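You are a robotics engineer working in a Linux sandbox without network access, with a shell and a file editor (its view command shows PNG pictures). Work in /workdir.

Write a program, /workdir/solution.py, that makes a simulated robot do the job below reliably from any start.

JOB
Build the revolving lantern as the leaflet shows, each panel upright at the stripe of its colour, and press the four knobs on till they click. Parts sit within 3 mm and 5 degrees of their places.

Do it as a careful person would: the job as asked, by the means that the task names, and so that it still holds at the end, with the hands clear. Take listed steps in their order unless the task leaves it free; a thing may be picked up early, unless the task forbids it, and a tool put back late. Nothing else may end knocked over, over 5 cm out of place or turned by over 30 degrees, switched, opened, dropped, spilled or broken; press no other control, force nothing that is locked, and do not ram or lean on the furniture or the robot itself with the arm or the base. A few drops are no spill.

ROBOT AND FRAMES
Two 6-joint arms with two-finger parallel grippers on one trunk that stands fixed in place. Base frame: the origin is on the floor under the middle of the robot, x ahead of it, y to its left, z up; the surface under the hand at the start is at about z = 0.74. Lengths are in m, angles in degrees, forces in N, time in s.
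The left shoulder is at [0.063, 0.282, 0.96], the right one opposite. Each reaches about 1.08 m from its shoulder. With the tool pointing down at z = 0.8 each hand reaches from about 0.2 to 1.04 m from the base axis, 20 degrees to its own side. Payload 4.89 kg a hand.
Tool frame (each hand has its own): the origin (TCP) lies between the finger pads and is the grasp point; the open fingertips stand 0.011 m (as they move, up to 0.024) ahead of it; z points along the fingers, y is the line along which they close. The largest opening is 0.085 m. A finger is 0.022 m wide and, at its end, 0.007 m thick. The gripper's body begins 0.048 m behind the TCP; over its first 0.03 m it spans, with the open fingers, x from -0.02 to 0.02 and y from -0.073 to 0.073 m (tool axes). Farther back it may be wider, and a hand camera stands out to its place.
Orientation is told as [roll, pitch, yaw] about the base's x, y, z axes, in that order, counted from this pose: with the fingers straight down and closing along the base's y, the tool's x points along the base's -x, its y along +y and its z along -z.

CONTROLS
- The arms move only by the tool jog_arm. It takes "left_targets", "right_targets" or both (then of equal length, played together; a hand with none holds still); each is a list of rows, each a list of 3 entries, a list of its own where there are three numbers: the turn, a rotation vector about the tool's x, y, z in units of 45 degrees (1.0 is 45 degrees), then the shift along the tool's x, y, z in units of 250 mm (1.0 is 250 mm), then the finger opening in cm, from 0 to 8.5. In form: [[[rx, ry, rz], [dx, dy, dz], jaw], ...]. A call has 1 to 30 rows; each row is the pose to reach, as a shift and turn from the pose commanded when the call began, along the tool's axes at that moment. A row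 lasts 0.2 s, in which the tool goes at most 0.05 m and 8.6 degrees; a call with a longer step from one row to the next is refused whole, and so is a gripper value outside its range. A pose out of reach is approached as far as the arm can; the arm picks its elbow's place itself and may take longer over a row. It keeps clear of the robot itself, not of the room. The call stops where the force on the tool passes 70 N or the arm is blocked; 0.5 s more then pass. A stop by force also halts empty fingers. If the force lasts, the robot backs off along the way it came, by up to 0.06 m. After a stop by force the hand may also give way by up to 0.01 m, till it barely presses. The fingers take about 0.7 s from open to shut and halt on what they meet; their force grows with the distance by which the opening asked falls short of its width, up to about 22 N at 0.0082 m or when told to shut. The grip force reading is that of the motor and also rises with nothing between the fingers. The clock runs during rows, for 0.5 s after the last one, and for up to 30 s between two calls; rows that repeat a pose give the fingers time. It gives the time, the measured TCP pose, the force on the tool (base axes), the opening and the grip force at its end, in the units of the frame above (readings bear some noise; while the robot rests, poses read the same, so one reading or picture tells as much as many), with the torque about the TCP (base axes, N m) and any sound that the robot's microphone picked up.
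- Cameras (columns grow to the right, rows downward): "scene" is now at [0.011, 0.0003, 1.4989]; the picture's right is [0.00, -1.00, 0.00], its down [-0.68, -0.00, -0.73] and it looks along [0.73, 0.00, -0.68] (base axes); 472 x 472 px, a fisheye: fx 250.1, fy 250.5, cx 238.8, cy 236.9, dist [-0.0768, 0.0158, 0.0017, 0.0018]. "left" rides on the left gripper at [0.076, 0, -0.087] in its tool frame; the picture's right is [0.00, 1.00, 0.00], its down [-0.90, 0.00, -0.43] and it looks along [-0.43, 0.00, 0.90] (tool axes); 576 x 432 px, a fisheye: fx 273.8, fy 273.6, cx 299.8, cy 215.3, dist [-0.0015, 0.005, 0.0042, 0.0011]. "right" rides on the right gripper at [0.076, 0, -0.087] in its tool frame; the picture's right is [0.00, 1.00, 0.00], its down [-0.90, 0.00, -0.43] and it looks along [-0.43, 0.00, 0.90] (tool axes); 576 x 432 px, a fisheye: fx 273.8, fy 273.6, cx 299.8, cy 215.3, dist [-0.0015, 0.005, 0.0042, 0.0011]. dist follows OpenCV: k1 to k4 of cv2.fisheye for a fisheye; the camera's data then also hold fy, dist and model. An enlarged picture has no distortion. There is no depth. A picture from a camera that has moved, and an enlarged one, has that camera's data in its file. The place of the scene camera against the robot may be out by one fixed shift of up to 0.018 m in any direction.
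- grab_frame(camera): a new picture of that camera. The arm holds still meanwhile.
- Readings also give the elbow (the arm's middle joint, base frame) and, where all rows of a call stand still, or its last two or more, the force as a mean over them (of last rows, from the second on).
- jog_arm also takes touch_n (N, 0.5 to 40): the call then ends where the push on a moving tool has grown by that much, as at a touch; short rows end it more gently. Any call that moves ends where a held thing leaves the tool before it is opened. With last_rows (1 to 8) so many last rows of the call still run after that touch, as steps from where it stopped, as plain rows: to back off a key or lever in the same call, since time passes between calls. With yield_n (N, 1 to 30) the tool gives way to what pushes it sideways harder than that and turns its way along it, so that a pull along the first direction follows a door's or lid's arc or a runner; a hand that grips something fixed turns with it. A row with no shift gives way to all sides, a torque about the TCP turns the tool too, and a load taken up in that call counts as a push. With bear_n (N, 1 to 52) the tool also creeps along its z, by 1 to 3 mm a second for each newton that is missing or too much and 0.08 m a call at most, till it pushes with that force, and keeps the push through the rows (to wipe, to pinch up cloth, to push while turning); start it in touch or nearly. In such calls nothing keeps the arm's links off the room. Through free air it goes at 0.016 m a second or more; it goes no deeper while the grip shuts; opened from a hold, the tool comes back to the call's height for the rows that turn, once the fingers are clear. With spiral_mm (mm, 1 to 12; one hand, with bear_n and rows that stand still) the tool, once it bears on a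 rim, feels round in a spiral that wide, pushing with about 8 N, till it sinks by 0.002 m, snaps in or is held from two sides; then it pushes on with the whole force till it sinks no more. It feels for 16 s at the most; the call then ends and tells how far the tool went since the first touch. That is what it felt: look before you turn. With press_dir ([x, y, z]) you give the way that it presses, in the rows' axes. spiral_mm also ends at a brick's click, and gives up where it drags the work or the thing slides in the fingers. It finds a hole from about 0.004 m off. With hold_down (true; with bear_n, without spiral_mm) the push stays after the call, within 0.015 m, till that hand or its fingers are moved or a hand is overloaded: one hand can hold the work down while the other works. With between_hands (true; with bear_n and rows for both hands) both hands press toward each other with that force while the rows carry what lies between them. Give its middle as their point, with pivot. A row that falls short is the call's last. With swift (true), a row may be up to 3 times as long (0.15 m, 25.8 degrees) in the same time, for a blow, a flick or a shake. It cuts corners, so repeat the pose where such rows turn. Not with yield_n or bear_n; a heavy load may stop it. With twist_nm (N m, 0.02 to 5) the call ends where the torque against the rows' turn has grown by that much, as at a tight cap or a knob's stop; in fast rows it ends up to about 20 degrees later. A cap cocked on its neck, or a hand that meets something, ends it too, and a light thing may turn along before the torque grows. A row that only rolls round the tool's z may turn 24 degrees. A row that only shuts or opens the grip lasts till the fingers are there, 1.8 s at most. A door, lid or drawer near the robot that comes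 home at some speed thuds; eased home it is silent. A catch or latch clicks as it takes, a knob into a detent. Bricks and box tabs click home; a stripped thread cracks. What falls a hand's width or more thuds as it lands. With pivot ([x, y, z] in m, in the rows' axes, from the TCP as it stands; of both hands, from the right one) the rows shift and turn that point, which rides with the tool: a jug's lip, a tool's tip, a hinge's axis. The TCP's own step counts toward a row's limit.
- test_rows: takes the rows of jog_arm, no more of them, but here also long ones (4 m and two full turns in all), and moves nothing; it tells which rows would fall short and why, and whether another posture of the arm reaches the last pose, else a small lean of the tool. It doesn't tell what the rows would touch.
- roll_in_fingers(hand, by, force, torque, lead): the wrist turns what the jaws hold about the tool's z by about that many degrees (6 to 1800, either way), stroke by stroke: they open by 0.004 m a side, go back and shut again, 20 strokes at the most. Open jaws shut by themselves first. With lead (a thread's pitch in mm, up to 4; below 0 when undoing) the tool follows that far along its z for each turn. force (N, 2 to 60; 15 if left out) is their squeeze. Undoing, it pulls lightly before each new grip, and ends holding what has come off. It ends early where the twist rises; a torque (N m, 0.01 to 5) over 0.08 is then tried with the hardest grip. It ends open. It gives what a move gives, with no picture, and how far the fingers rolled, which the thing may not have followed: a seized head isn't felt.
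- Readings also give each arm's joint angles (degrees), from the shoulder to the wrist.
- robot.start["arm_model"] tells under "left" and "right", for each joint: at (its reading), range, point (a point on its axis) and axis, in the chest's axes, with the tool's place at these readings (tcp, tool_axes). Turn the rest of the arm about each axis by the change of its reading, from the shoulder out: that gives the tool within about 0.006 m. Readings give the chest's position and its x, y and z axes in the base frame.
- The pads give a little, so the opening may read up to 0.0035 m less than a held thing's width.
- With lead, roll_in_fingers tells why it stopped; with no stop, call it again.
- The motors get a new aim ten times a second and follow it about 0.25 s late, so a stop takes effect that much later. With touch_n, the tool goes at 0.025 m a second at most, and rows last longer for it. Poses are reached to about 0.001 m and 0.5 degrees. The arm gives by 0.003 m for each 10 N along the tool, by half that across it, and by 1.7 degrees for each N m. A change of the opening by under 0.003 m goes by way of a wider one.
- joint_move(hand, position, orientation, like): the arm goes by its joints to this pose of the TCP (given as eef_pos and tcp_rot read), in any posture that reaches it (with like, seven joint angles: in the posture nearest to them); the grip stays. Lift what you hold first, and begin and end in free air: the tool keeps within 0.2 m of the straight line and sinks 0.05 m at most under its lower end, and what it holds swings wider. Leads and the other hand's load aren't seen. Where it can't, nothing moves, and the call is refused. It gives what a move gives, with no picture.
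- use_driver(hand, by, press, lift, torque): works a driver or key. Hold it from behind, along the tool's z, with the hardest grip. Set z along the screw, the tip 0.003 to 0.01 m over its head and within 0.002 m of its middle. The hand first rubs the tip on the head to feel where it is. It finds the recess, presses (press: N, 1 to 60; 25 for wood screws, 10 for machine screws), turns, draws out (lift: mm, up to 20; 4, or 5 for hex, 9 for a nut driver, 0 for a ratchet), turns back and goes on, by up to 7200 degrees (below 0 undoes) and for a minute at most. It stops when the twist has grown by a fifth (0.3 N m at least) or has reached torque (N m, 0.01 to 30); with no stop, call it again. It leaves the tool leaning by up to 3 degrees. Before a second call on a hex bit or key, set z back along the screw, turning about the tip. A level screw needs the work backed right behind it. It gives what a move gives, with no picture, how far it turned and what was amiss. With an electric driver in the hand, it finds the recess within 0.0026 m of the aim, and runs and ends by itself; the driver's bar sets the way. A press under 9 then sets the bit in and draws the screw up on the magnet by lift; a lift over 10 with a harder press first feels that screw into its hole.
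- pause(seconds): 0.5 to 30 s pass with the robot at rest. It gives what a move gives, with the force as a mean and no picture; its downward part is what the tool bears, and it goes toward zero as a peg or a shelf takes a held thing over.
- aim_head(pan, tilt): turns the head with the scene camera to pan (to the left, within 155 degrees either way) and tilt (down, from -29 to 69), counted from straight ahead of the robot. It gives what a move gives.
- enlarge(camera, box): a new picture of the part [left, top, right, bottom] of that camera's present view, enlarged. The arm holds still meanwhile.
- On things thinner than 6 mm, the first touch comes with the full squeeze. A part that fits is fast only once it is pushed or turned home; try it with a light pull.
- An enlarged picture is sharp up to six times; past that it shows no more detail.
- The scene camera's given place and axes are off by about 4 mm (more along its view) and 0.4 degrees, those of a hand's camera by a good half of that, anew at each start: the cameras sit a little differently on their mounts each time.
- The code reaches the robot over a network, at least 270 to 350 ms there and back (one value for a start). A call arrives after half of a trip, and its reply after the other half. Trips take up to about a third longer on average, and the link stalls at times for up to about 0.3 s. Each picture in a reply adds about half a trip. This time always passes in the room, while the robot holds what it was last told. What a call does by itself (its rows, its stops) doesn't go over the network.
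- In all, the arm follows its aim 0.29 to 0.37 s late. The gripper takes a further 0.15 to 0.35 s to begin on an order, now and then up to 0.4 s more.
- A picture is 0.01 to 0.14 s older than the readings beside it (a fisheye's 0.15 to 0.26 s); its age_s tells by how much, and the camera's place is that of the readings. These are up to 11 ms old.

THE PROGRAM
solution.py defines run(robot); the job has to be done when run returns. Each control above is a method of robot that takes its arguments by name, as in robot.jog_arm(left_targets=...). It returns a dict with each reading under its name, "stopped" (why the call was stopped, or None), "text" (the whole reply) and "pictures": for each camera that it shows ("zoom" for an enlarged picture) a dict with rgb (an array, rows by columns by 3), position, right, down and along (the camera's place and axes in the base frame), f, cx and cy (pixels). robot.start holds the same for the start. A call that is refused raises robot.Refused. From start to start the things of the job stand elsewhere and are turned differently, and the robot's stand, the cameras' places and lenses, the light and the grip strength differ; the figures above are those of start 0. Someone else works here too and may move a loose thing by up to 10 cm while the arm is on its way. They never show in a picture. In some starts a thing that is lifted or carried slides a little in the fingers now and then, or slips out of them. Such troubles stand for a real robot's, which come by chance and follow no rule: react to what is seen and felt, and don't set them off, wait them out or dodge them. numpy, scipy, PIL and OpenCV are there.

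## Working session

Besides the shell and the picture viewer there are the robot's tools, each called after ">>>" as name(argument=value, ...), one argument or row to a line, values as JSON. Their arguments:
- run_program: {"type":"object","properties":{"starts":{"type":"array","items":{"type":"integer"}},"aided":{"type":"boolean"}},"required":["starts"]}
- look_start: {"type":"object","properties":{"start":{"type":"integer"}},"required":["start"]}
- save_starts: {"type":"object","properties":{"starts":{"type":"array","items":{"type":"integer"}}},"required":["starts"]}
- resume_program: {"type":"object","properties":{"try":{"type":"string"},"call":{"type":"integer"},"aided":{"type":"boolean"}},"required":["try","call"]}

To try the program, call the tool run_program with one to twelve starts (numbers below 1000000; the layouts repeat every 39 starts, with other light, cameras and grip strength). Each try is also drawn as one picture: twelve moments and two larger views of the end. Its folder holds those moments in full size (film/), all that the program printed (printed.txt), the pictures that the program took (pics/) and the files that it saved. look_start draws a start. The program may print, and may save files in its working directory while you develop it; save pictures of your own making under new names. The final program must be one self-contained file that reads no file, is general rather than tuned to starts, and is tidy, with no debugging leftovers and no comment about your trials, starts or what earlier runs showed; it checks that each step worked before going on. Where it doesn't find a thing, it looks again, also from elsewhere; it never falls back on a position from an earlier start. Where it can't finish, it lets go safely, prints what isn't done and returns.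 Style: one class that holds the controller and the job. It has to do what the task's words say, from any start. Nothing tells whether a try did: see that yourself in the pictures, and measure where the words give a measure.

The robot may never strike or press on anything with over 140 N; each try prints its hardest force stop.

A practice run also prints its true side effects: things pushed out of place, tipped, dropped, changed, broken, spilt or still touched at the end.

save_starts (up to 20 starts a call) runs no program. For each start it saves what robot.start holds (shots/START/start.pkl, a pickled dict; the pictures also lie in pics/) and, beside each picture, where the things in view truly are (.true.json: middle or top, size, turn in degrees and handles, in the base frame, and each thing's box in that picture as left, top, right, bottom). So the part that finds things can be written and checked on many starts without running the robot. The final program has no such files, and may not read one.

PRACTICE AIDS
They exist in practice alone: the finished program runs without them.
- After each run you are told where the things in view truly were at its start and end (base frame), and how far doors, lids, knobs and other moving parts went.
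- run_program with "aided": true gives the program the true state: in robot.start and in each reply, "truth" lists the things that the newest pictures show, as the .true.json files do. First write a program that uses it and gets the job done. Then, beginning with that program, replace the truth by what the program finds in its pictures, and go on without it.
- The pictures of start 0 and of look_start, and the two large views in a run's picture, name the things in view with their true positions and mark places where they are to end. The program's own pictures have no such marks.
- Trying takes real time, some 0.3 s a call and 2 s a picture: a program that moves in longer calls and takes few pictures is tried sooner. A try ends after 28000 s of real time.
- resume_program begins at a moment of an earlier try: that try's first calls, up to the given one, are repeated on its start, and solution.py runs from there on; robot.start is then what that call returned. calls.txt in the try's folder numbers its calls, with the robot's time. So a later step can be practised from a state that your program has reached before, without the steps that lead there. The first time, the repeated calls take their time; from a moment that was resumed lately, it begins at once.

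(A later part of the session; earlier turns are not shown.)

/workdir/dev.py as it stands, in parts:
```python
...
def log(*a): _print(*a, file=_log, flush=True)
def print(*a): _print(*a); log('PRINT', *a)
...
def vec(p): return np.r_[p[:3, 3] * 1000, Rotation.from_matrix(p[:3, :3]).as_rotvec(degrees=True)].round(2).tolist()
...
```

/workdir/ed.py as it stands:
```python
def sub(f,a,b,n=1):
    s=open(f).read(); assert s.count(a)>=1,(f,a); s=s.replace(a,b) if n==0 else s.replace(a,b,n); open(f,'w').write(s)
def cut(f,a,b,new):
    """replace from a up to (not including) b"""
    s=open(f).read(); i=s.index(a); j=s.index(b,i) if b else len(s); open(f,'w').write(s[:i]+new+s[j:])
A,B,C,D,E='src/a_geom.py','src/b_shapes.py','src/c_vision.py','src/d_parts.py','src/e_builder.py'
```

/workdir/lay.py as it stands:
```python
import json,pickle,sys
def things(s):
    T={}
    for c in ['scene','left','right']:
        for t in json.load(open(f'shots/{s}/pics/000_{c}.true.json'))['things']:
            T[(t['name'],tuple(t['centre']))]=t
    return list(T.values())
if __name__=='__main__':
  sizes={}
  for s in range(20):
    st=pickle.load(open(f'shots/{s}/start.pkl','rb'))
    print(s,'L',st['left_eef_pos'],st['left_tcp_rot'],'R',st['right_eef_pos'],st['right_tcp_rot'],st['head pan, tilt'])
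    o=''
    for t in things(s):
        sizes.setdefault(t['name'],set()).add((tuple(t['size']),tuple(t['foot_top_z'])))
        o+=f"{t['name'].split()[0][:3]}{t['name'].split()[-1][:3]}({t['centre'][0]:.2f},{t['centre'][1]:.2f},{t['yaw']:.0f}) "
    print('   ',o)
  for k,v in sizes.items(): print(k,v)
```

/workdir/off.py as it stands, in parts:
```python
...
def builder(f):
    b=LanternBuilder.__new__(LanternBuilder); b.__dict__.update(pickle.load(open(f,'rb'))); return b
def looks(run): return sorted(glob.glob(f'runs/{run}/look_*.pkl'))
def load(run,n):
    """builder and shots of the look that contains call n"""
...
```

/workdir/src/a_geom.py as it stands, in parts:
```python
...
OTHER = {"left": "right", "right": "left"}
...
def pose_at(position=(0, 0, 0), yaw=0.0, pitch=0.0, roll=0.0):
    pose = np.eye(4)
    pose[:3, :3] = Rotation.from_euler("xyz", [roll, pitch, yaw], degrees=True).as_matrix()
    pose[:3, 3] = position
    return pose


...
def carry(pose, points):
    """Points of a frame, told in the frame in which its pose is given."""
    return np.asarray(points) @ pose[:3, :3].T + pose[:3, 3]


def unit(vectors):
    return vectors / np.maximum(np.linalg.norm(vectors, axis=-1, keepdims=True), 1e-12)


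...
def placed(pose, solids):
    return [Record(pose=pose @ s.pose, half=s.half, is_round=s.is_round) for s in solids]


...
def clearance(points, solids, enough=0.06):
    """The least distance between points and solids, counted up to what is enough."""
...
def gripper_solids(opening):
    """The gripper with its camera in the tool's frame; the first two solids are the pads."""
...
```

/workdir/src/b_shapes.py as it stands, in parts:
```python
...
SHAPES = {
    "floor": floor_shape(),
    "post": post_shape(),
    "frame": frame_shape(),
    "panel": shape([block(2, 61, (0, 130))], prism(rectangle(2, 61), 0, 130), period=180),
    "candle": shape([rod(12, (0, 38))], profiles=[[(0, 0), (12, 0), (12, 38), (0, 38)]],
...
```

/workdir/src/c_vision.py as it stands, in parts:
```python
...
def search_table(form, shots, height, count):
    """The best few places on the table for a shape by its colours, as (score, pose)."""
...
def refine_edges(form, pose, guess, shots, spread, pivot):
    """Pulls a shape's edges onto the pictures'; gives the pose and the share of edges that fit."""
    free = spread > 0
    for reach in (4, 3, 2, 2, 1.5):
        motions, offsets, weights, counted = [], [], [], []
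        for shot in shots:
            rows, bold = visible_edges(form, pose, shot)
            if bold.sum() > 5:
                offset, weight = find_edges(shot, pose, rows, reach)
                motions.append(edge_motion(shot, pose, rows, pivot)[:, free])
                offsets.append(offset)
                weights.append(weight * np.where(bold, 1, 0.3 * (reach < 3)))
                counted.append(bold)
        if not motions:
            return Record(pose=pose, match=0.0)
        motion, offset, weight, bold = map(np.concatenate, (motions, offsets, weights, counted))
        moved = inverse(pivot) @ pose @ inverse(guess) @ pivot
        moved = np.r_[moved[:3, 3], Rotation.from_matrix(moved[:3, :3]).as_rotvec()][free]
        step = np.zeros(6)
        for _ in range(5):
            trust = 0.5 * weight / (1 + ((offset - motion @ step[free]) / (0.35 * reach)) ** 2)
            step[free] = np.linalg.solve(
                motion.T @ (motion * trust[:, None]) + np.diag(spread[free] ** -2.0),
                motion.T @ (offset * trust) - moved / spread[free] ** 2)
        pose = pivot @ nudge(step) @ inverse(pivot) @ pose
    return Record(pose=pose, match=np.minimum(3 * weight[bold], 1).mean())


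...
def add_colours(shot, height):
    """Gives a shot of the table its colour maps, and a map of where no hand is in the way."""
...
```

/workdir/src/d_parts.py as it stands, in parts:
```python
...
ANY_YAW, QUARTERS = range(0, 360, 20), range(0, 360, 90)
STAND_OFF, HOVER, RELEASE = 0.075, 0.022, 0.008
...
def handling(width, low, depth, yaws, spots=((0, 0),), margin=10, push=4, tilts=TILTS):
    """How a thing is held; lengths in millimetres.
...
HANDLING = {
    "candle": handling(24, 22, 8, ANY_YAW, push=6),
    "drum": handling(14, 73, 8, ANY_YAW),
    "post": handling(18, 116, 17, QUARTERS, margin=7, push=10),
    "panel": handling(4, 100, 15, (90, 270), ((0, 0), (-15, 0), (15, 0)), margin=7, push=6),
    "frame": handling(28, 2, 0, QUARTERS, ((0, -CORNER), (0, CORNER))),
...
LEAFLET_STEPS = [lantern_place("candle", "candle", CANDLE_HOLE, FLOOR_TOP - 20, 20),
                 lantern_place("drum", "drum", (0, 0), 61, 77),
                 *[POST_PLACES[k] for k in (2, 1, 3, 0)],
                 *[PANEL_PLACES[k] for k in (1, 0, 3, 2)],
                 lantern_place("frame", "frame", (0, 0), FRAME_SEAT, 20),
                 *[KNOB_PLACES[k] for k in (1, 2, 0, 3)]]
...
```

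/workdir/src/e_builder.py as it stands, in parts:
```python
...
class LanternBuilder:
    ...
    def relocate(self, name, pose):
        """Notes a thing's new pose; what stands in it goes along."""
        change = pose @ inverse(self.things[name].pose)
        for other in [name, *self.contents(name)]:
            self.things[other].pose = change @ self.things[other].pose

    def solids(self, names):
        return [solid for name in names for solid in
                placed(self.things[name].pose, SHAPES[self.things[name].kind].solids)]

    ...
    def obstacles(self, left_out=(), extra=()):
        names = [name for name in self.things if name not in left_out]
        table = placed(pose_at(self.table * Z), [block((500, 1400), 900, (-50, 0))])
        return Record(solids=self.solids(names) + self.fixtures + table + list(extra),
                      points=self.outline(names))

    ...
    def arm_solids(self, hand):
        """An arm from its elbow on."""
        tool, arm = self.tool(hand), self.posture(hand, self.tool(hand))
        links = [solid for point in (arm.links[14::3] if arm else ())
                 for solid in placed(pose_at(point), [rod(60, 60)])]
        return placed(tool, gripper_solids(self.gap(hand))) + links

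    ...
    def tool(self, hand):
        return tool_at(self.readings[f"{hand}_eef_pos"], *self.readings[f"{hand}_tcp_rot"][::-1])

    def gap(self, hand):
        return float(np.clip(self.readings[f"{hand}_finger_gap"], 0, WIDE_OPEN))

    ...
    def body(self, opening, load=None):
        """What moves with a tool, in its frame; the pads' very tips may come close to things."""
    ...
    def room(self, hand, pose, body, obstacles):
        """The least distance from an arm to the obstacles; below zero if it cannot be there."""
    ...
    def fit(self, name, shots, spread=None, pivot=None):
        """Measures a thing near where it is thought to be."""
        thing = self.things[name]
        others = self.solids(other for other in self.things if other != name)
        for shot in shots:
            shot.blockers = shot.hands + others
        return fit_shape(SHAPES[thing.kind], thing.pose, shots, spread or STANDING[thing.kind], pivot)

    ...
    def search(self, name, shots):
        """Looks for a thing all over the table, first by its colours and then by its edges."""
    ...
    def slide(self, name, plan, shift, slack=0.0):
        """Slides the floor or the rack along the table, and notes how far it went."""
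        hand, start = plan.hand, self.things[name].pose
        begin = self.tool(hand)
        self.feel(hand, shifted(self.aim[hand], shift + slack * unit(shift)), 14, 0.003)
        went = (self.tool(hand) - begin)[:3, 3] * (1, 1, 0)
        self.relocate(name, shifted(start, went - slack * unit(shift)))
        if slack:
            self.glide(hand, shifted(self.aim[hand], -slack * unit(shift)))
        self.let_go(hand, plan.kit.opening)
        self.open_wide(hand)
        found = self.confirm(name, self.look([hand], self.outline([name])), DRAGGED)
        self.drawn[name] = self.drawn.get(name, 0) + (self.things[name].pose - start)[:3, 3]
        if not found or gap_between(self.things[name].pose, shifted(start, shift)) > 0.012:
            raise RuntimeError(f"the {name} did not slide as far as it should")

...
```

```bash
cd /workdir && awk '/== DRAW floor/{n++} /== MOUNT/{n=0} n>=1' runs/021_start0/log.txt | grep -vE "route|fit (knob|post|panel|rack|drum|frame)" | sed 's/, /,/g; s/STOP stopped in row \([0-9]*\) ([a-z]* hand): the force on the tool changed.*/TOUCH\1/' | cut -c1-170 | grep -vE "r\[0.[0-9],-7.[0-9]|1\.1[12]" | head -90
```

```text
== DRAW floor call 66 t171.9
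 SHIFT floor [-0.08  0.   -0.  ] 10.7s
 plan ['floor'] ('floor','right',array([ 20.,-30.,  0.]),array([-0.0067,-0.0024, 0.0604]),0,np.float64(2.71)) 3.4s
   j67 t206.7 l n16  p[0.6094,0.1734,1.0693] r[0.1,-35.0,-42.2] F[0.7,0.3,-0.4] T[-0.02,0.01,0.02] g0.0854  
   j68 t209.8 r n10  p[0.782,-0.0346,0.9723] r[0.0,-30.1,20.0] F[0.6,-0.5,0.2] T[-0.02,0.0,-0.01] g0.0852  
   j69 t212.2 r n7  p[0.7823,-0.0363,0.8639] r[0.0,-30.1,19.9] F[-0.9,0.3,-0.5] T[0.02,0.02,0.02] g0.0852  
  fit floor @71 m0.91 d[0.09,0.42,0.0,0.0,0.0,0.07] at[ 0.825  -0.0202  0.7396] 0.6s
   j72 t216.7 r n1  p[0.7823,-0.0362,0.864] r[0.0,-30.1,19.9] F[0.2,0.4,-0.2] T[0.02,0.02,0.01] g0.0238  
   j73 t218.3 r n3  p[0.7896,-0.0326,0.8519] r[0.0,-30.1,20.0] F[-0.1,0.4,-0.3] T[-0.02,-0.02,0.02] g0.0238  
   j74 t222.3 r n15 {'touch_n': 5} p[0.8169,-0.0226,0.8033] r[0.0,-30.1,19.9] F[0.4,-0.7,-0.5] T[-0.02,-0.02,0.0] g0.0238  
   j75 t224.0 r n4 {'touch_n': 3} p[0.8181,-0.0227,0.8002] r[0.0,-30.1,19.9] F[-0.8,-0.8,-0.4] T[-0.02,0.02,-0.01] g0.0238  
   j76 t225.8 r n1  p[0.818,-0.0226,0.8002] r[0.0,-30.1,20.0] F[-0.4,0.8,-0.2] T[0.0,0.03,0.01] g0.0033  
   j77 t232.2 r n27 {'touch_n': 14} p[0.7394,-0.0227,0.7997] r[-0.1,-30.3,19.9] F[4.1,0.2,-0.5] T[-0.01,-0.08,0.0] g0.0033  
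   j78 t233.8 r n1  p[0.7382,-0.0227,0.7997] r[-0.1,-30.3,19.9] F[0.5,0.2,1.4] T[-0.02,0.04,0.0] g0.023  
   j79 t236.6 r n9 {'touch_n': 8} p[0.7223,-0.0292,0.8306] r[-0.1,-30.3,19.9] F[0.1,-0.8,-0.4] T[-0.01,0.03,-0.03] g0.023  
   j80 t238.4 r n4  p[0.7027,-0.0362,0.8656] r[-0.1,-30.3,19.9] F[-0.7,-0.1,-0.6] T[-0.01,0.02,0.01] g0.023  
   j81 t240.2 r n1  p[0.7028,-0.0363,0.8655] r[-0.1,-30.3,19.9] F[-0.5,-0.5,-1.4] T[0.04,0.0,0.05] g0.0851  
  fit floor @83 m0.93 d[2.5,0.89,0.0,0.0,0.0,-1.24] at[ 0.7489 -0.0195  0.7396] 0.6s
```

```bash
cd /workdir && for s in 0 2 15 19; do echo "### $s"; grep -E "touch_n': 14" runs/021_start$s/log.txt | sed 's/, /,/g; s/STOP stopped in row \([0-9]*\) ([a-z]* hand): the force on the tool changed.*/TOUCH\1/' | cut -c1-170; done; grep -h STOP runs/021_start0/log.txt | head -1 | cut -c150-
```

```text
### 0
   j77 t232.2 r n27 {'touch_n': 14} p[0.7394,-0.0227,0.7997] r[-0.1,-30.3,19.9] F[4.1,0.2,-0.5] T[-0.01,-0.08,0.0] g0.0033  
   j652 t1623.1 r n30 {'touch_n': 14} p[0.6476,-0.0173,0.7697] r[-0.1,-17.9,-1.2] F[-0.8,0.9,0.0] T[-0.01,0.0,0.01] g0.0604  TOUCH9
   j684 t1701.8 r n27 {'touch_n': 14} p[0.6564,-0.0171,0.7696] r[0.0,-18.0,-1.3] F[-0.6,-0.3,-0.1] T[0.0,-0.01,-0.02] g0.0605  TOUCH9
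   j716 t1781.9 l n24 {'touch_n': 14} p[0.6611,-0.0158,0.7696] r[0.3,-17.6,-1.2] F[-0.3,0.0,0.3] T[0.01,-0.01,0.02] g0.0603  TOUCH7
   j748 t1860.7 r n23 {'touch_n': 14} p[0.6817,-0.0196,0.7678] r[-0.3,-17.9,-1.2] F[-0.2,-0.2,-0.4] T[-0.01,-0.01,0.01] g0.0604  TOUCH14
   j780 t1939.1 r n15 {'touch_n': 14} p[0.691,-0.0181,0.7689] r[0.1,-17.8,-1.2] F[-0.3,0.1,0.0] T[0.02,-0.02,0.03] g0.0601  TOUCH9
### 2
   j99 t268.9 l n30 {'touch_n': 14} p[0.7711,0.1118,0.8735] r[4.2,0.1,-100.7] F[3.7,-1.6,1.2] T[-0.06,-0.48,-0.1] g0.0042  
   j100 t270.0 l n1 {'touch_n': 14} p[0.7677,0.1122,0.874] r[4.3,0.1,-100.7] F[4.7,-0.6,0.6] T[-0.03,-0.51,-0.06] g0.0042  
   j119 t329.2 r n30 {'touch_n': 14} p[0.7839,-0.1017,0.8008] r[0.1,-30.1,-40.0] F[3.6,-1.0,-0.3] T[0.0,0.01,0.04] g0.003  
   j120 t334.3 r n21 {'touch_n': 14} p[0.7223,-0.0928,0.8011] r[0.1,-30.1,-39.9] F[3.7,-1.5,-0.5] T[0.0,-0.05,0.02] g0.003  
   j691 t1633.5 r n30 {'touch_n': 14} p[0.6307,-0.1127,0.7688] r[0.1,-17.9,5.4] F[-0.6,-0.8,0.1] T[0.0,0.0,-0.01] g0.06  TOUCH9
   j723 t1709.4 r n30 {'touch_n': 14} p[0.6349,-0.1122,0.7694] r[0.0,-17.5,5.6] F[-0.2,0.0,-0.1] T[-0.02,0.01,0.0] g0.0599  TOUCH8
   j755 t1787.3 r n30 {'touch_n': 14} p[0.6639,-0.1158,0.7701] r[0.0,-18.0,6.1] F[0.1,0.2,-0.1] T[0.02,0.04,0.0] g0.0601  TOUCH17
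   j787 t1863.3 r n30 {'touch_n': 14} p[0.6703,-0.1147,0.7697] r[0.0,-18.0,6.3] F[0.0,0.6,-0.2] T[0.01,-0.01,-0.02] g0.0599  TOUCH9
   j819 t1939.5 r n30 {'touch_n': 14} p[0.6794,-0.1156,0.7695] r[0.0,-18.0,6.2] F[0.6,-0.2,-0.5] T[-0.02,0.01,0.0] g0.06  TOUCH9
   j837 t1979.1 l n30 {'touch_n': 14} p[0.8045,0.1237,0.768] r[-0.2,-17.6,-10.8] F[0.5,0.9,-0.5] T[0.01,0.01,-0.02] g0.0603  TOUCH28
### 15
   j105 t289.6 l n21 {'touch_n': 14} p[0.7851,0.1121,0.8728] r[4.1,0.3,-94.1] F[5.4,0.1,1.0] T[-0.06,-0.53,-0.11] g0.0049  
   j123 t351.1 r n30 {'touch_n': 14} p[0.7308,-0.0723,0.8009] r[-0.1,-30.3,19.9] F[3.2,0.7,-1.0] T[0.01,-0.07,-0.02] g0.0033  
   j124 t353.0 r n4 {'touch_n': 14} p[0.7188,-0.0728,0.801] r[-0.1,-30.4,19.9] F[3.7,-0.7,-0.5] T[0.0,-0.11,-0.04] g0.0033  
   j628 t1533.4 r n30 {'touch_n': 14} p[0.6234,-0.0663,0.7695] r[-0.3,-17.9,-1.8] F[-0.1,0.6,0.3] T[0.02,0.01,0.0] g0.0605  TOUCH8
   j660 t1614.6 r n30 {'touch_n': 14} p[0.6279,-0.0664,0.7695] r[0.1,-18.0,-1.8] F[0.5,0.7,1.1] T[0.01,0.0,0.02] g0.0603  TOUCH8
   j692 t1694.9 r n30 {'touch_n': 14} p[0.6371,-0.0668,0.7705] r[0.0,-17.7,-1.6] F[-0.5,0.2,-0.2] T[0.0,-0.03,0.03] g0.0602  TOUCH10
   j724 t1775.3 r n30 {'touch_n': 14} p[0.6482,-0.0656,0.7694] r[-0.2,-17.9,-1.6] F[0.5,-0.9,1.1] T[0.01,0.0,0.0] g0.0604  TOUCH11
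   j756 t1855.7 r n27 {'touch_n': 14} p[0.6738,-0.0672,0.7703] r[0.0,-18.1,-1.4] F[-0.4,-0.4,-0.1] T[-0.01,-0.01,0.0] g0.0603  TOUCH15
   j774 t1897.5 l n22 {'touch_n': 14} p[0.8011,0.1287,0.7705] r[0.0,-18.2,-4.1] F[0.1,0.2,0.1] T[-0.02,-0.01,-0.02] g0.0604  TOUCH20
### 19
   j103 t286.7 l n17 {'touch_n': 14} p[0.7905,0.2027,0.8731] r[-4.9,0.1,82.1] F[4.3,-0.9,1.8] T[-0.07,-0.58,0.11] g0.0043  
   j120 t346.1 l n27 {'touch_n': 14} p[0.7396,-0.0178,0.7987] r[0.1,-29.8,-20.1] F[2.3,0.3,0.0] T[0.01,0.02,0.05] g0.0031  
   j675 t1665.9 r n30 {'touch_n': 14} p[0.6586,-0.0227,0.7693] r[0.0,-18.0,1.1] F[-0.5,-0.3,-0.3] T[0.03,0.01,0.02] g0.0606  TOUCH13
   j707 t1748.8 r n24 {'touch_n': 14} p[0.7108,-0.0234,0.7668] r[0.3,-18.1,1.0] F[0.1,0.9,-0.1] T[-0.02,0.01,-0.02] g0.0606  TOUCH23
   j725 t1787.6 l n20 {'touch_n': 14} p[0.769,0.1938,0.7691] r[-0.1,-18.0,-7.5] F[0.9,0.6,-0.5] T[-0.05,-0.01,-0.01] g0.0599  TOUCH9
   j757 t1866.6 l n18 {'touch_n': 14} p[0.7772,0.1884,0.7679] r[-0.1,-17.8,-7.4] F[-0.2,0.3,-0.1] T[0.05,0.0,0.01] g0.0602  TOUCH9
   j789 t1946.9 l n16 {'touch_n': 14} p[0.813,0.1852,0.7686] r[-0.1,-18.2,-7.4] F[-3.8,1.0,1.5] T[-0.04,0.0,-0.1] g0.0603  
P stopped in row 5 (right hand): the force on the tool changed by as much as was asked; the commanded pose now l
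```

```bash
cd /workdir && grep -E "== MOUNT candle| plan \['candle" runs/021_start*/log.txt | cut -c1-200; cat > t14.py <<'E'
from off import *
b=builder('runs/021_start0/state_0083.pkl'); place=LEAFLET_STEPS[0]
print({n:vec(t.pose) for n,t in b.things.items() if not t.holder})
offers=b.offers(['candle'],place); kit=HANDLING['candle']
wide, narrow = b.body(kit.opening), b.body(kit.width + RELEASE)
o1,o2=b.obstacles(),b.obstacles(['candle'])
from collections import defaultdict
T,P=defaultdict(dict),defaultdict(dict)
for o in offers:
    if o.take.hand=='right':
        if o.take.grip.yaw not in T[o.take.grip.tilt]: T[o.take.grip.tilt][o.take.grip.yaw]=round(1e3*min(b.room('right',p,wide,o1) for p in o.take.poses))
        if o.put.grip.yaw not in P[o.put.grip.tilt]: P[o.put.grip.tilt][o.put.grip.yaw]=round(1e3*min(b.room('right',p,narrow,o2) for p in o.put.poses))
for t in sorted(T): print(t,'T',[T[t].get(y,-99) for y in ANY_YAW],'\n    P',[P[t].get(y,-99) for y in ANY_YAW])
E
python t14.py
```

```text
runs/021_start0/log.txt:== MOUNT candle call 83 t241.6
runs/021_start0/log.txt:== MOUNT candle call 98 t282.9
runs/021_start0/log.txt:== MOUNT candle call 112 t337.1
runs/021_start0/log.txt: plan ['candle'] ('candle', 'right', array([60., 10.,  0.]), array([0.0014, 0.0024, 0.0475]), -120, np.float64(2.46)) 6.7s
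runs/021_start15/log.txt:== MOUNT candle call 130 t362.9
runs/021_start15/log.txt: plan ['candle'] ('candle', 'right', array([-20.,  10.,   0.]), array([ 0.0026, -0.0009,  0.0475]), -40, np.float64(2.43)) 4.2s
runs/021_start19/log.txt:== MOUNT candle call 126 t356.2
runs/021_start19/log.txt: plan ['candle'] ('candle', 'right', array([-20.,  10.,   0.]), array([ 0.0026, -0.0009,  0.0475]), -40, np.float64(2.43)) 4.0s
runs/021_start2/log.txt:== MOUNT candle call 126 t343.9
runs/021_start2/log.txt: plan ['candle'] ('candle', 'right', array([40., 10.,  0.]), array([0.0021, 0.0018, 0.0475]), -100, np.float64(2.43)) 4.2s
{'floor': [748.94, -19.45, 739.57, 0.0, 0.0, -1.2], 'post block': [777.99, -333.27, 739.57, 0.0, 0.0, -15.43], 'rack': [791.08, 165.98, 739.57, 0.0, 0.0, 0.08], 'frame': [968.56, -231.7, 739.57, 0.0, 0.0, 6.42], 'drum': [1024.31, 467.09, 739.57, 0.0, 0.0, 0.0], 'candle': [993.58, 458.31, 739.57, 0.0, 0.0, 0.0], 'knob 0': [683.6, 428.78, 739.57, 0.0, 0.0, 0.0], 'knob 1': [712.25, 292.8, 739.57, 0.0, 0.0, 0.0], 'knob 2': [632.28, 233.9, 739.57, 0.0, 0.0, 0.0], 'knob 3': [914.62, 309.19, 739.57, 0.0, 0.0, 0.0]}
```

```bash
cd /workdir && grep -nE "fit (candle|drum)|SURVEY|CALIB" runs/021_start0/log.txt | cut -c1-170 | head -30; ls runs/021_start0/look_00*
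```

```text
42:CALIB [825.14, -20.1, 739.57, 0.0, 0.0, 0.06] {'left': [0.6, -1.11, 0.52, -0.31, 0.02, -0.14], 'right': [0.26, -1.36, 0.66, -0.06, 0.06, -0.03]} 0.00035471036088417676
58:  fit drum @56 m0.00 d[0.0, 0.0, 0.0, 0.0, 0.0, 0.0] at[0. 0. 0.] 0.1s
59:  fit candle @56 m0.00 d[0.0, 0.0, 0.0, 0.0, 0.0, 0.0] at[0. 0. 0.] 0.1s
102:  fit drum @56 m0.78 d[-1.69, 3.09, 0.0, 0.0, 0.0, 0.0] at[1.0243 0.4671 0.7396] 1.3s
103:  fit drum @56 m0.34 d[8.4, -6.61, 0.0, 0.0, 0.0, 0.0] at[1.0074 0.4994 0.7396] 1.2s
104:  fit candle @56 m0.75 d[-0.15, -0.77, 0.0, 0.0, 0.0, 0.0] at[ 0.7049 -0.1518  0.7396] 1.1s
105:  fit candle @56 m0.37 d[-0.12, -0.75, 0.0, 0.0, 0.0, 0.0] at[1.0799 0.0912 0.7396] 1.3s
106:  fit candle @56 m1.00 d[12.58, 3.31, 0.0, 0.0, 0.0, 0.0] at[0.9936 0.4583 0.7396] 1.1s
133: SURVEY missing []
175:  fit drum @88 m0.76 d[-0.31, 0.26, 0.0, 0.0, 0.0, 0.0] at[1.024  0.4674 0.7396] 1.2s
176:  fit candle @88 m0.90 d[-0.72, 2.31, 0.0, 0.0, 0.0, 0.0] at[0.9929 0.4606 0.7396] 0.8s
189: SURVEY missing []
208:  fit drum @102 m0.75 d[0.11, -0.07, 0.0, 0.0, 0.0, 0.0] at[1.0241 0.4673 0.7396] 0.8s
209:  fit candle @102 m0.00 d[1.45, 0.89, 0.0, 0.0, 0.0, 0.0] at[0.9943 0.4615 0.7396] 0.3s
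214:  fit candle @102 m0.71 d[-0.44, -0.72, 0.0, 0.0, 0.0, 0.0] at[ 0.7046 -0.1517  0.7396] 1.0s
215:  fit candle @102 m0.37 d[-0.26, -0.48, 0.0, 0.0, 0.0, 0.0] at[1.0797 0.0915 0.7396] 1.2s
216:  fit candle @102 m0.83 d[10.25, 2.38, 0.0, 0.0, 0.0, 0.0] at[0.9912 0.4574 0.7396] 1.0s
225: SURVEY missing []
233:  fit candle @117 m0.93 d[-0.1, 0.16, 0.0, 0.0, 0.0, 0.0] at[ 0.7045 -0.1516  0.7396] 0.3s
246:  fit candle @127 m0.84 d[2.14, -0.17, 0.38, 0.02, -2.99, -0.02] at[ 0.7484 -0.0425  0.7911] 0.7s
251:  fit candle @131 m0.86 d[0.05, -0.01, -0.03, -0.29, 0.01, -0.07] at[ 0.7476 -0.0419  0.7769] 0.6s
263:  fit candle @142 m0.99 d[0.02, -0.32, -2.14, 0.02, 0.06, 0.0] at[ 0.7475 -0.042   0.7489] 0.7s
273:  fit drum @149 m0.94 d[1.07, 0.82, 0.0, 0.0, 0.0, 0.0] at[1.0252 0.4681 0.7396] 0.5s
287:  fit drum @160 m0.94 d[-0.3, -0.07, 2.26, -0.3, 0.11, 0.11] at[ 0.7478 -0.02    0.8955] 0.8s
292:  fit drum @164 m0.92 d[-0.45, 0.38, 0.65, -0.12, -0.35, -0.03] at[ 0.75   -0.0201  0.8822] 1.0s
301:  fit drum @172 m0.91 d[0.58, 0.19, -0.67, -0.07, -0.2, -0.01] at[ 0.748  -0.0182  0.8855] 0.8s
314:  fit drum @184 m0.92 d[-0.46, 0.3, -0.18, 0.33, 0.38, -0.0] at[ 0.7486 -0.0187  0.7996] 0.8s
619: SURVEY missing []
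935: SURVEY missing []
972: SURVEY missing []
runs/021_start0/look_0004.pkl
runs/021_start0/look_0008.pkl
runs/021_start0/look_0011.pkl
runs/021_start0/look_0015.pkl
runs/021_start0/look_0018.pkl
runs/021_start0/look_0022.pkl
runs/021_start0/look_0026.pkl
runs/021_start0/look_0029.pkl
runs/021_start0/look_0034.pkl
runs/021_start0/look_0038.pkl
runs/021_start0/look_0041.pkl
runs/021_start0/look_0045.pkl
runs/021_start0/look_0049.pkl
runs/021_start0/look_0052.pkl
runs/021_start0/look_0056.pkl
runs/021_start0/look_0059.pkl
runs/021_start0/look_0063.pkl
runs/021_start0/look_0066.pkl
runs/021_start0/look_0071.pkl
runs/021_start0/look_0083.pkl
runs/021_start0/look_0088.pkl
runs/021_start0/look_0091.pkl
runs/021_start0/look_0095.pkl
runs/021_start0/look_0098.pkl
```

```bash
cd /workdir && cat > sm.py <<'E'
# compact per-mount summary of a run
import sys,re
for run in sys.argv[1:]:
    print('####',run); out=''
    for l in open(f'runs/{run}/log.txt'):
        if l.startswith('=='):
            print(out); w=l.split(); out=' '.join(w[2:-3])[:12]+'@'+w[-2]+':'; mode=w[1]
        elif l.startswith(' plan'):
            m=re.search(r"\('([^']*)', '(\w)\w*', array\(\[(.*?)\]\).*float64\((.*?)\)",l); out+=f" {m[2]}{[int(float(x)) for x in m[3].split(',')][1]} c{m[4]}"
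        elif l.startswith('PRINT'): out+=' !!'+l[6:].strip().replace('Setback: ','')
        elif l.startswith(' SURVEY'):
            out+=' SV'+l[16:].strip(); 
        elif l.startswith(' VERIFY'):
            v=eval(l[l.index('['):]); out+=f" V{'' if 'True' in l else 'X'}({v[0]:.1f},{v[1]:.1f},{v[2]:.1f})"
        elif l.startswith('   j'):
            if 'STOP' in l:
                tn=re.search(r"touch_n': ([\d.]+)",l); out+=f" T{tn[1] if tn else '?STOP'}"
            if 'heard' in l: out+=' <'+re.search(r"'heard': '(.*?)'",l)[1]+'>'
        elif l.startswith('  fit') and out and '!!' not in out.split('SV')[-1]:
            m=re.match(r"  fit (.*) @\d+ m([\d.]+) d(\[.*?\])",l); d=eval(m[3])
            if float(m[2])<.62 or max(map(abs,d[:3]))>3 or max(map(abs,d[3:]))>3.5: out+=f" [{m[1]} m{m[2]} {','.join(f'{x:.0f}' for x in d)}]"
    print(out)
E
python sm.py 021_start0 021_start2 021_start15 021_start19 | cut -c1-200 | grep -v "did not slide"
```

```text
#### 021_start0
 SV[]
rack@66:
floor@66: r-30 c2.71
candle@83: !!no hand can bring candle to where it belongs. SV[]
candle@98: !!no hand can bring candle to where it belongs. SV[]
candle@112: r10 c2.46 T?STOP V(-0.2,0.3,-0.6)
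drum@143: l-18 c2.16 T?STOP T?STOP V(-0.2,0.7,-0.9)
green-blue p@185: r-10 c1.74 T?STOP V(-0.5,0.4,0.2)
yellow-green@216: r0 c1.68 T?STOP V(0.2,-0.1,0.1)
blue-red pos@247: r0 c1.62 T?STOP V(-0.2,-0.1,0.2)
red-yellow p@277: r0 c1.56 T?STOP V(-0.3,-0.1,0.0)
blue panel@307: l-10 c4.01 T?STOP V(-0.8,1.3,-0.2)
green panel@341: l-10 c4.87 T?STOP V(0.1,0.6,-0.6)
yellow panel@374: l-10 c2.51 T?STOP [panel 0 m1.00 -0,0,-4,0,-0,-0] VX(-0.4,0.1,-4.1) !!panel 0 does not sit in its place. SV[]
yellow panel@422: r-18 c3.56 T?STOP V(-0.7,0.5,-0.5)
red panel@454: l10 c2.59 T?STOP V(-0.8,-0.7,-0.8)
frame@488: r0 c1.04 T?STOP V(0.1,-0.4,0.2)
yellow-green@521: l-10 c2.19 [floor m0.00 0,0,0,0,0,-0] [floor m0.00 0,0,0,0,0,-0] T3 <snap> [floor m0.00 0,0,0,0,0,-0] V(-0.4,-0.3,1.2)
green-blue k@552: l0 c1.95 T3 <snap> V(0.5,0.2,0.8)
red-yellow k@582: l0 c1.81 T3 <snap> V(0.1,-0.1,1.7)
blue-red kno@612: l0 c1.76 T3 <snap> V(0.3,0.2,1.2)
#### 021_start2
 SV[]
rack@62: l0 c2.22 T2.5 T3 l0 c1.69
floor@106: r-30 c2.8 [floor m0.91 1,0,-0,0,0,5]
candle@126: r10 c2.43 T?STOP V(-0.0,1.1,-0.5)
drum@158: l-10 c1.8 T?STOP T?STOP T?STOP T?STOP V(-0.9,-0.0,-0.5)
green-blue p@216: r0 c1.58 T?STOP V(-0.2,0.3,0.5)
yellow-green@247: r0 c1.68 T?STOP V(0.0,-0.0,0.5)
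blue-red pos@278: r0 c1.66 T?STOP V(-0.3,0.3,0.4)
red-yellow p@308: r0 c1.59 T2.5 T3 T?STOP V(0.0,-0.0,0.2)
blue panel@339: l-10 c4.11 [rack m0.89 4,1,-0,0,0,0] T?STOP V(0.1,-0.6,-0.5)
green panel@373: l-18 c5.73 T?STOP VX(0.6,-0.3,-3.1) !!panel 3 does not sit in its place. SV[]
green panel@420: r-10 c2.64 [panel 3 m0.93 -3,-0,-4,0,1,-0] T?STOP V(-0.6,-0.4,-0.4)
yellow panel@452: r-10 c2.79 T2.5 T?STOP V(1.4,0.1,-1.4)
red panel@494: l-10 c2.96 T?STOP V(-1.0,-0.3,-0.5)
frame@528: r0 c0.96 T?STOP V(0.5,0.4,0.6)
yellow-green@560: l-18 c2.36 [floor m0.00 0,-0,0,0,0,0] [floor m0.00 -0,0,0,0,0,-0] T3 <snap> [floor m0.00 0,0,0,0,0,-0] V(-0.3,-0.0,0.3)
green-blue k@591: l-10 c2.13 T3 <snap> V(0.2,-0.1,0.2)
red-yellow k@621: l-10 c2.38 T3 <snap> V(-0.2,-0.1,0.9)
blue-red kno@651: l0 c1.93 T3 <snap> V(0.3,-0.0,0.5)
rack@859: !!The lantern is built.
#### 021_start15
 SV[]
rack@65: l0 c2.22 T2.5 T3 T4.5 T6.0 T7.5 l0 c1.66 [rack m1.00 5,-0,0,0,0,-1]
floor@111: r-30 c2.71
candle@130: r10 c2.43 T?STOP V(0.2,1.0,-0.5)
drum@164: l-25 c3.06 T?STOP V(-0.3,0.5,-0.2)
green-blue p@198: r0 c1.6 T2.5 T3 T?STOP V(0.4,0.1,0.2)
yellow-green@230: r0 c1.65 T?STOP V(0.0,-0.1,0.3)
blue-red pos@261: r0 c1.65 T2.5 T?STOP V(0.3,0.3,0.4)
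red-yellow p@291: r0 c1.57 T?STOP V(-0.3,-0.1,0.3)
blue panel@321: l-10 c4.17 T?STOP V(1.1,-0.5,-0.6)
green panel@355: l-10 c5.77 T?STOP V(-0.6,0.8,-0.5)
yellow panel@389: r-10 c2.77 T?STOP V(-0.5,0.3,-0.6)
red panel@426: l10 c2.85 T?STOP V(-0.7,0.8,-0.6)
frame@462: r0 c0.95 [floor m0.00 0,0,0,0,0,0] T?STOP V(0.2,0.6,0.6)
yellow-green@494: r0 c1.48 T3 <snap> V(0.0,-0.0,0.6)
green-blue k@527: l-10 c2.1 T3 <snap> V(-0.1,0.3,1.2)
red-yellow k@558: l0 c2.01 T3 <snap> V(0.1,0.3,0.8)
blue-red kno@588: l0 c1.9 T3 <snap> V(0.6,-0.1,0.3)
rack@763: l-18 c0.68 T14 !!The lantern is built.
#### 021_start19
 SV[]
rack@66: l-10 c2.44 T2.5 T3 l0 c1.69
floor@109: l-30 c2.71
candle@126: r10 c2.43 T?STOP V(-0.8,1.0,-0.5)
drum@160: l-25 c2.63 T?STOP T?STOP V(-0.2,0.1,-0.4)
green-blue p@202: r-10 c1.76 T2.5 T?STOP V(-0.5,-0.0,0.3)
yellow-green@233: r0 c1.66 T2.5 T3 T?STOP V(0.5,0.1,0.4)
blue-red pos@265: r0 c1.64 T?STOP V(0.3,-0.3,0.5)
red-yellow p@295: r0 c1.57 T2.5 T?STOP V(-0.2,0.2,0.6)
blue panel@325: l-10 c4.25 [rack m0.97 5,-1,0,0,0,-0] T?STOP V(-0.4,-1.3,-0.2)
green panel@360: l-10 c5.0 T?STOP V(-0.7,-0.2,-0.3)
yellow panel@393: l-10 c2.77 T?STOP [panel 0 m1.00 0,0,-4,0,0,-0] VX(0.1,0.1,-4.3) !!panel 0 does not sit in its place. SV[]
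yellow panel@442: r-18 c3.92 T?STOP V(-0.7,0.8,-0.2)
red panel@474: l10 c2.79 T?STOP V(0.8,0.0,-0.3)
frame@512: r0 c0.95 T?STOP V(-0.4,1.1,0.7)
yellow-green@544: l-10 c2.13 [floor m0.00 0,0,0,0,0,-0] [floor m0.00 0,0,0,0,0,-0] T3 <snap> [floor m0.00 0,0,0,0,0,0] V(0.3,-0.7,0.9)
green-blue k@575: l0 c2.02 T3 <snap> V(0.2,-0.1,0.5)
red-yellow k@605: l0 c1.93 T3 <snap> V(-0.4,0.1,1.3)
blue-red kno@635: l0 c1.91 T3 <snap> V(-0.3,0.2,0.7)
floor@697: r-18 c0.69 T14 [floor m0.98 3,1,0,0,0,0]
rack@779: l-18 c0.68 !!The lantern is built.
```

```bash
cd /workdir && awk '/== MOUNT drum/{n++} /== MOUNT green-blue p/{n=0} n>=1' runs/021_start2/log.txt | grep -vE "route|fit floor" | sed 's/, /,/g; s/STOP stopped in row \([0-9]*\) ([a-z]* hand): the force on the tool changed.*/TOUCH\1/' | cut -c1-190 | tail -42; grep STOP runs/021_start2/log.txt | grep -v touch_n | head -3
```

```text
  fit drum @164 m0.94 d[0.95,1.06,0.0,0.0,0.0,0.0] at[0.9115 0.3781 0.7401] 0.4s
   j165 t443.4 l n1  p[0.8936,0.3769,0.9111] r[0.0,-9.9,-0.2] F[0.2,-0.1,-1.1] T[0.01,-0.02,-0.02] g0.0342  
   j166 t444.9 l n3  p[0.8974,0.3776,0.8968] r[0.0,-9.9,-0.2] F[0.9,0.2,0.0] T[-0.02,0.0,0.0] g0.0342  
   j167 t448.8 l n15 {'touch_n': 5} p[0.9073,0.3779,0.8415] r[0.0,-9.9,-0.2] F[0.4,-0.2,-0.7] T[-0.02,0.01,0.01] g0.0342  
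   j168 t450.3 l n3 {'touch_n': 3} p[0.9082,0.3776,0.8382] r[0.0,-9.9,-0.2] F[1.7,0.3,-0.5] T[-0.02,0.0,0.0] g0.0342  
   j169 t452.1 l n1  p[0.9081,0.3776,0.8383] r[0.0,-9.9,-0.2] F[-0.7,-0.6,0.6] T[0.01,-0.02,0.02] g0.0139  
   j170 t453.8 l n4 {'touch_n': 15} p[0.9078,0.3777,0.8505] r[0.0,-9.9,-0.2] F[-0.3,-0.7,0.1] T[-0.01,-0.01,0.0] g0.0139  
   j171 t457.1 l n11  p[0.9097,0.3778,1.0598] r[0.0,-9.9,-0.2] F[0.0,0.5,0.0] T[-0.02,0.01,0.02] g0.0139  
   j172 t462.6 l n23  p[0.725,-0.0971,1.0621] r[-0.2,-9.9,-35.0] F[-0.1,0.7,-0.2] T[0.01,-0.02,0.02] g0.0139  
   j173 t464.5 l n5  p[0.7262,-0.0964,1.0005] r[-0.2,-9.9,-35.0] F[0.2,0.2,0.0] T[-0.01,0.0,0.01] g0.0139  
  fit drum @175 m0.83 d[-2.79,0.06,2.47,0.1,0.43,-0.03] at[ 0.73   -0.0997  0.8997] 1.0s
   j177 t471.3 l n3  p[0.7244,-0.0945,0.9873] r[0.0,-10.4,-35.0] F[0.1,0.4,-0.6] T[0.02,0.01,0.01] g0.0139  
  fit drum @179 m0.89 d[1.09,0.37,-0.74,0.14,-0.23,-0.07] at[ 0.7286 -0.0975  0.887 ] 0.9s
   j181 t477.8 l n3  p[0.725,-0.0966,0.983] r[0.0,-10.4,-35.0] F[-0.7,-0.4,-0.3] T[0.05,0.01,0.0] g0.0139  
   j182 t480.5 l n9 {'touch_n': 2.5} p[0.7245,-0.0963,0.9749] r[0.0,-10.4,-35.0] F[0.1,0.4,0.2] T[-0.01,0.01,0.0] g0.0139  
   j183 t484.2 l n14 {'touch_n': 3} p[0.724,-0.096,0.9346] r[0.0,-10.4,-35.0] F[-0.3,-0.1,0.7] T[0.0,0.05,0.0] g0.0139  
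   j184 t487.2 l n11 {'touch_n': np.float64(3.0)} p[0.724,-0.0958,0.9105] r[0.1,-10.3,-35.0] F[-0.4,0.9,-0.2] T[0.03,-0.01,0.02] g0.0139  TOUCH11
   j185 t492.0 l n19 {'touch_n': 15} p[0.7237,-0.0963,0.9852] r[0.0,-10.4,-35.0] F[0.0,0.1,-0.3] T[0.0,-0.02,-0.01] g0.0139  
  fit drum @187 m0.92 d[0.18,0.19,-0.09,-0.03,-0.17,-0.02] at[ 0.7281 -0.0992  0.885 ] 0.7s
   j189 t498.7 l n3  p[0.724,-0.0963,0.9809] r[0.2,-9.8,-34.7] F[0.7,-0.6,0.4] T[0.0,-0.01,0.02] g0.0139  
   j190 t501.3 l n8 {'touch_n': 2.5} p[0.7242,-0.0972,0.9734] r[0.2,-9.9,-34.7] F[0.1,0.1,-0.1] T[0.01,0.01,0.0] g0.0139  
   j191 t505.0 l n14 {'touch_n': 3} p[0.7241,-0.0963,0.9323] r[0.2,-9.9,-34.7] F[0.5,-0.4,-0.6] T[0.0,-0.03,-0.02] g0.0139  
   j192 t507.7 l n10 {'touch_n': np.float64(3.0)} p[0.7241,-0.0963,0.9119] r[0.3,-9.8,-34.7] F[0.2,0.4,-0.9] T[-0.02,-0.03,-0.03] g0.0139  TOUCH10
   j193 t512.4 l n19 {'touch_n': 15} p[0.7245,-0.0963,0.9855] r[0.2,-9.9,-34.7] F[-0.4,0.0,-0.7] T[-0.01,0.0,0.0] g0.0139  
  fit drum @195 m0.93 d[-0.25,0.07,0.16,0.15,0.0,-0.04] at[ 0.7282 -0.0986  0.8853] 0.8s
   j197 t518.9 l n3  p[0.7243,-0.0966,0.9825] r[0.2,-9.8,-35.2] F[0.3,0.4,-0.3] T[0.01,-0.04,0.0] g0.0139  
   j198 t521.6 l n9 {'touch_n': 2.5} p[0.7242,-0.0963,0.9739] r[0.2,-9.9,-35.2] F[-0.8,-0.6,-0.3] T[-0.02,0.01,-0.01] g0.0139  
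   j199 t525.4 l n14 {'touch_n': 3} p[0.7251,-0.0969,0.9336] r[0.4,-10.3,-35.2] F[-1.3,0.6,-0.8] T[0.01,0.01,0.01] g0.0139  
   j200 t527.5 l n10 {'touch_n': np.float64(3.0)} p[0.7246,-0.0964,0.9211] r[0.4,-10.2,-35.2] F[-0.4,0.7,-0.3] T[-0.04,0.0,-0.02] g0.0139  TOUCH6
   j201 t531.8 l n17 {'touch_n': 15} p[0.7239,-0.0962,0.9857] r[0.4,-10.2,-35.2] F[-0.5,0.0,-0.6] T[-0.02,0.01,0.0] g0.0139  
  fit drum @203 m0.89 d[-0.02,0.03,-0.06,0.03,0.27,-0.01] at[ 0.7282 -0.0984  0.8854] 0.8s
   j205 t538.0 l n3  p[0.7243,-0.0963,0.9822] r[0.4,-10.2,-34.7] F[-0.1,-0.2,-0.2] T[-0.02,0.01,0.04] g0.0139  
   j206 t540.8 l n9 {'touch_n': 2.5} p[0.7244,-0.0973,0.9744] r[0.4,-10.2,-34.7] F[0.4,-0.3,-0.1] T[0.0,-0.01,0.0] g0.0139  
   j207 t544.5 l n14 {'touch_n': 3} p[0.7246,-0.0965,0.9342] r[0.4,-10.2,-34.7] F[-0.1,0.2,0.3] T[0.01,0.0,-0.06] g0.0139  
   j208 t547.4 l n10 {'touch_n': np.float64(3.0)} p[0.7237,-0.096,0.905] r[0.4,-10.3,-34.7] F[-0.2,0.6,0.4] T[-0.02,-0.04,0.01] g0.0139  
   j209 t549.7 l n9 {'touch_n': np.float64(3.0)} p[0.7243,-0.0964,0.9002] r[0.4,-10.2,-34.7] F[-0.7,0.6,0.6] T[0.03,0.02,0.03] g0.0139  TOUCH7
   j210 t551.2 l n1  p[0.7243,-0.0963,0.9002] r[0.4,-10.2,-34.7] F[0.1,0.0,-0.1] T[-0.02,0.0,-0.02] g0.0224  
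   j211 t553.9 l n9 {'touch_n': 8} p[0.7188,-0.0926,0.9333] r[0.4,-10.2,-34.7] F[0.5,0.2,-0.6] T[-0.01,0.0,0.01] g0.0224  
   j212 t555.6 l n4  p[0.7126,-0.0897,0.9728] r[0.4,-10.2,-34.7] F[-0.8,0.4,0.0] T[0.0,-0.01,0.02] g0.0224  
   j213 t557.6 l n1  p[0.7126,-0.0896,0.9727] r[0.4,-10.2,-34.7] F[0.7,-0.2,0.5] T[-0.02,0.0,-0.02] g0.0849  
  fit drum @215 m0.90 d[-0.78,-0.42,0.63,0.42,0.39,0.0] at[ 0.7274 -0.0985  0.8006] 0.7s
 VERIFY drum True [-0.89,-0.03,-0.46,0.54,0.34,-39.7]
```

```bash
cd /workdir && python - <<'E'
from ed import *
sub(C,"match=np.minimum(3 * weight[bold], 1).mean())","match=np.minimum(3 * weight[bold], 1).sum() / max(bold.sum(), 25))")
sub(E,"slack * unit(shift)), 14, 0.003)","slack * unit(shift)), 35, 0.003)")
sub(D,'"drum": handling(14, 73, 8, ANY_YAW),','"drum": handling(14, 73, 8, ANY_YAW, push=6),')
E
cat > t15.py <<'E'
from off import *
from lay import things as truth
def survey_shots(run,k=0):
    L=open(f'runs/{run}/log.txt').read().split('\n'); import re
    n0=int(re.search(r'@(\d+)',[l for l in L if l.startswith('  fit floor')][0])[1])
    ls=[int(f[-8:-4]) for f in looks(run)]; i=ls.index(n0); shots=[]
    for n in ls[i:i+4]:
        b,s=load(run,n); s=s[0]; s.hands=placed(b.tool(s.hand),gripper_solids(b.gap(s.hand))[:-3])+b.arm_solids(OTHER[s.hand]); add_colours(s,b.table); shots.append(s)
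    return b,shots
if __name__=='__main__':
  for run in sys.argv[2:]:
    b,shots=survey_shots(run); k=int(run.split('start')[1]); name=sys.argv[1]
    e=builder(sorted(glob.glob(f'runs/{run}/state_*.pkl')+glob.glob(f'runs/{run}/end_*.pkl'),key=lambda f:f[-8:])[0]); b.things=e.things
    T=[t['centre'][:2] for t in truth(k) if name.split()[0] in t['name']]
    kind=b.things[name].kind; out=[]
    for n in b.things:
        if b.things[n].kind==kind: b.relocate(n,pose_at())
    others=b.solids(o for o in b.things if o!=name)
    for score,pose in search_table(SHAPES[kind],shots,b.table,7 if kind=='knob' else 4):
        b.relocate(name,pose); f=b.fit(name,shots)
        out.append(f"{'*' if min(np.linalg.norm(f.pose[:2,3]-t) for t in T)<.01 else ''}s{score:.2f} m{f.match:.2f} c{1e3*clearance(carry(f.pose,SHAPES[kind].skeleton),others):.0f}")
    print(run,' | '.join(out),flush=True)
E
R=$(ls runs | grep -E "^(018|021)"); python t15.py candle $R
```

```text
018_start1 *s0.98 m0.74 c60 | s0.79 m0.29 c60 | s0.78 m0.29 c60 | s0.78 m0.26 c60
018_start11 *s0.98 m0.78 c60 | s0.79 m0.17 c60 | s0.78 m0.28 c60 | s0.77 m0.41 c60
018_start13 *s0.97 m0.70 c34 | s0.80 m0.19 c60 | s0.75 m0.27 c60 | s0.73 m0.39 c60
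018_start15 *s0.98 m0.83 c60 | s0.80 m0.34 c60 | s0.76 m0.28 c60 | s0.75 m0.40 c60
018_start16 *s0.98 m0.71 c56 | s0.76 m0.37 c60 | s0.72 m0.34 c60 | s0.69 m0.43 c60
018_start19 *s0.98 m0.72 c60 | s0.75 m0.13 c60 | s0.71 m0.36 c60 | s0.71 m0.35 c60
018_start2 *s0.96 m0.68 c52 | s0.81 m0.45 c60 | s0.75 m0.21 c60 | s0.70 m0.31 c-16
018_start3 *s0.95 m0.73 c60 | s0.86 m0.16 c60 | s0.85 m0.20 c60 | s0.76 m0.18 c60Traceback (most recent call last):
  File "/workdir/t15.py", line 12, in <module>
    b,shots=survey_shots(run); k=int(run.split('start')[1]); name=sys.argv[1]
            ~~~~~~~~~~~~^^^^^
  File "/workdir/t15.py", line 5, in survey_shots
    n0=int(re.search(r'@(\d+)',[l for l in L if l.startswith('  fit floor')][0])[1])
                               ~~~~~~~~~~~~~~~~~~~~~~~~~~~~~~~~~~~~~~~~~~~~~^^^
IndexError: list index out of range
```

```bash
cd /workdir && python t15.py candle 018_start7 018_start8 021_start0 021_start2 021_start15 021_start19; python t15.py "knob 0" 018_start7 018_start8 021_start0 021_start2 018_start13 018_start16;  python t15.py "drum" 018_start7 018_start8 021_start0 021_start2 018_start13 018_start16; python t15.py frame 018_start7 018_start8 021_start0 021_start2 018_start13 018_start16
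```

```text
018_start7 *s0.99 m0.70 c60 | s0.82 m0.38 c60 | s0.77 m0.46 c60 | s0.76 m0.36 c60
018_start8 *s0.86 m0.63 c28 | s0.80 m0.13 c60 | s0.77 m0.21 c60 | s0.75 m0.25 c60
021_start0 *s0.98 m0.75 c40 | s0.81 m0.37 c60 | s0.74 m0.76 c-20 | s0.69 m0.37 c21
021_start2 *s0.97 m0.67 c52 | s0.82 m0.36 c60 | s0.75 m0.19 c60 | s0.70 m0.64 c-19
021_start15 *s0.98 m0.78 c60 | s0.80 m0.35 c60 | s0.77 m0.36 c60 | s0.75 m0.28 c60
021_start19 *s0.98 m0.70 c60 | s0.75 m0.10 c60 | s0.72 m0.38 c60 | s0.70 m0.34 c60
018_start7 *s0.99 m1.00 c60 | *s0.99 m1.00 c60 | *s0.95 m0.93 c31 | *s0.79 m0.98 c54 | s0.60 m0.04 c35 | s0.59 m0.26 c14 | s0.58 m0.42 c1
018_start8 *s0.99 m1.00 c60 | *s0.98 m1.00 c60 | *s0.98 m0.88 c30 | *s0.97 m1.00 c48 | s0.64 m0.20 c17 | s0.60 m0.39 c12 | s0.58 m0.29 c22
021_start0 *s0.99 m1.00 c60 | *s0.99 m0.98 c60 | *s0.99 m0.99 c43 | *s0.75 m1.00 c60 | s0.59 m0.00 c-12 | s0.59 m0.47 c26 | s0.59 m0.31 c32
021_start2 *s0.99 m0.98 c60 | *s0.99 m1.00 c33 | *s0.99 m1.00 c60 | *s0.97 m1.00 c29 | s0.61 m0.04 c8 | s0.60 m0.00 c-17 | s0.59 m0.51 c18
018_start13 *s0.99 m1.00 c60 | *s0.99 m1.00 c60 | *s0.99 m1.00 c60 | *s0.97 m1.00 c60 | s0.69 m0.00 c2 | s0.63 m0.44 c20 | s0.62 m0.00 c-12
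018_start16 *s0.99 m1.00 c60 | *s0.98 m1.00 c60 | *s0.98 m1.00 c60 | *s0.93 m1.00 c60 | s0.61 m0.43 c18 | s0.60 m0.57 c2 | s0.60 m0.33 c43
018_start7 *s0.97 m0.81 c60 | s0.50 m0.40 c60 | s0.48 m0.38 c-10 | s0.46 m0.36 c-10
018_start8 *s0.97 m0.67 c35 | s0.55 m0.23 c-10 | s0.52 m0.36 c-10 | s0.50 m0.32 c35
021_start0 *s0.97 m0.76 c0 | s0.51 m0.35 c0 | s0.45 m0.46 c-10 | s0.45 m0.29 c22
021_start2 *s0.97 m0.80 c33 | s0.70 m0.38 c-10 | s0.65 m0.43 c-10 | s0.52 m0.25 c-10
018_start13 *s0.97 m0.80 c60 | s0.51 m0.34 c51 | s0.47 m0.37 c-10 | s0.47 m0.29 c60
018_start16 *s0.98 m0.78 c60 | s0.51 m0.43 c-10 | s0.50 m0.30 c-10 | s0.48 m0.27 c59
018_start7 *s0.97 m0.96 c60 | s0.58 m0.32 c-9 | s0.56 m0.15 c60 | s0.56 m0.20 c-9
018_start8 *s0.96 m0.95 c60 | s0.60 m0.26 c-9 | s0.57 m0.22 c-8 | s0.56 m0.28 c-9
021_start0 *s0.97 m0.97 c47 | s0.64 m0.27 c60 | s0.63 m0.37 c-9 | s0.62 m0.22 c-9
021_start2 *s0.97 m0.98 c60 | s0.59 m0.27 c-9 | s0.57 m0.26 c-9 | s0.56 m0.23 c60
018_start13 *s0.97 m0.97 c34 | s0.63 m0.31 c60 | s0.63 m0.23 c-9 | s0.59 m0.24 c-9
018_start16 *s0.95 m0.97 c39 | s0.62 m0.35 c-9 | s0.58 m0.28 c-9 | s0.57 m0.26 c60
```

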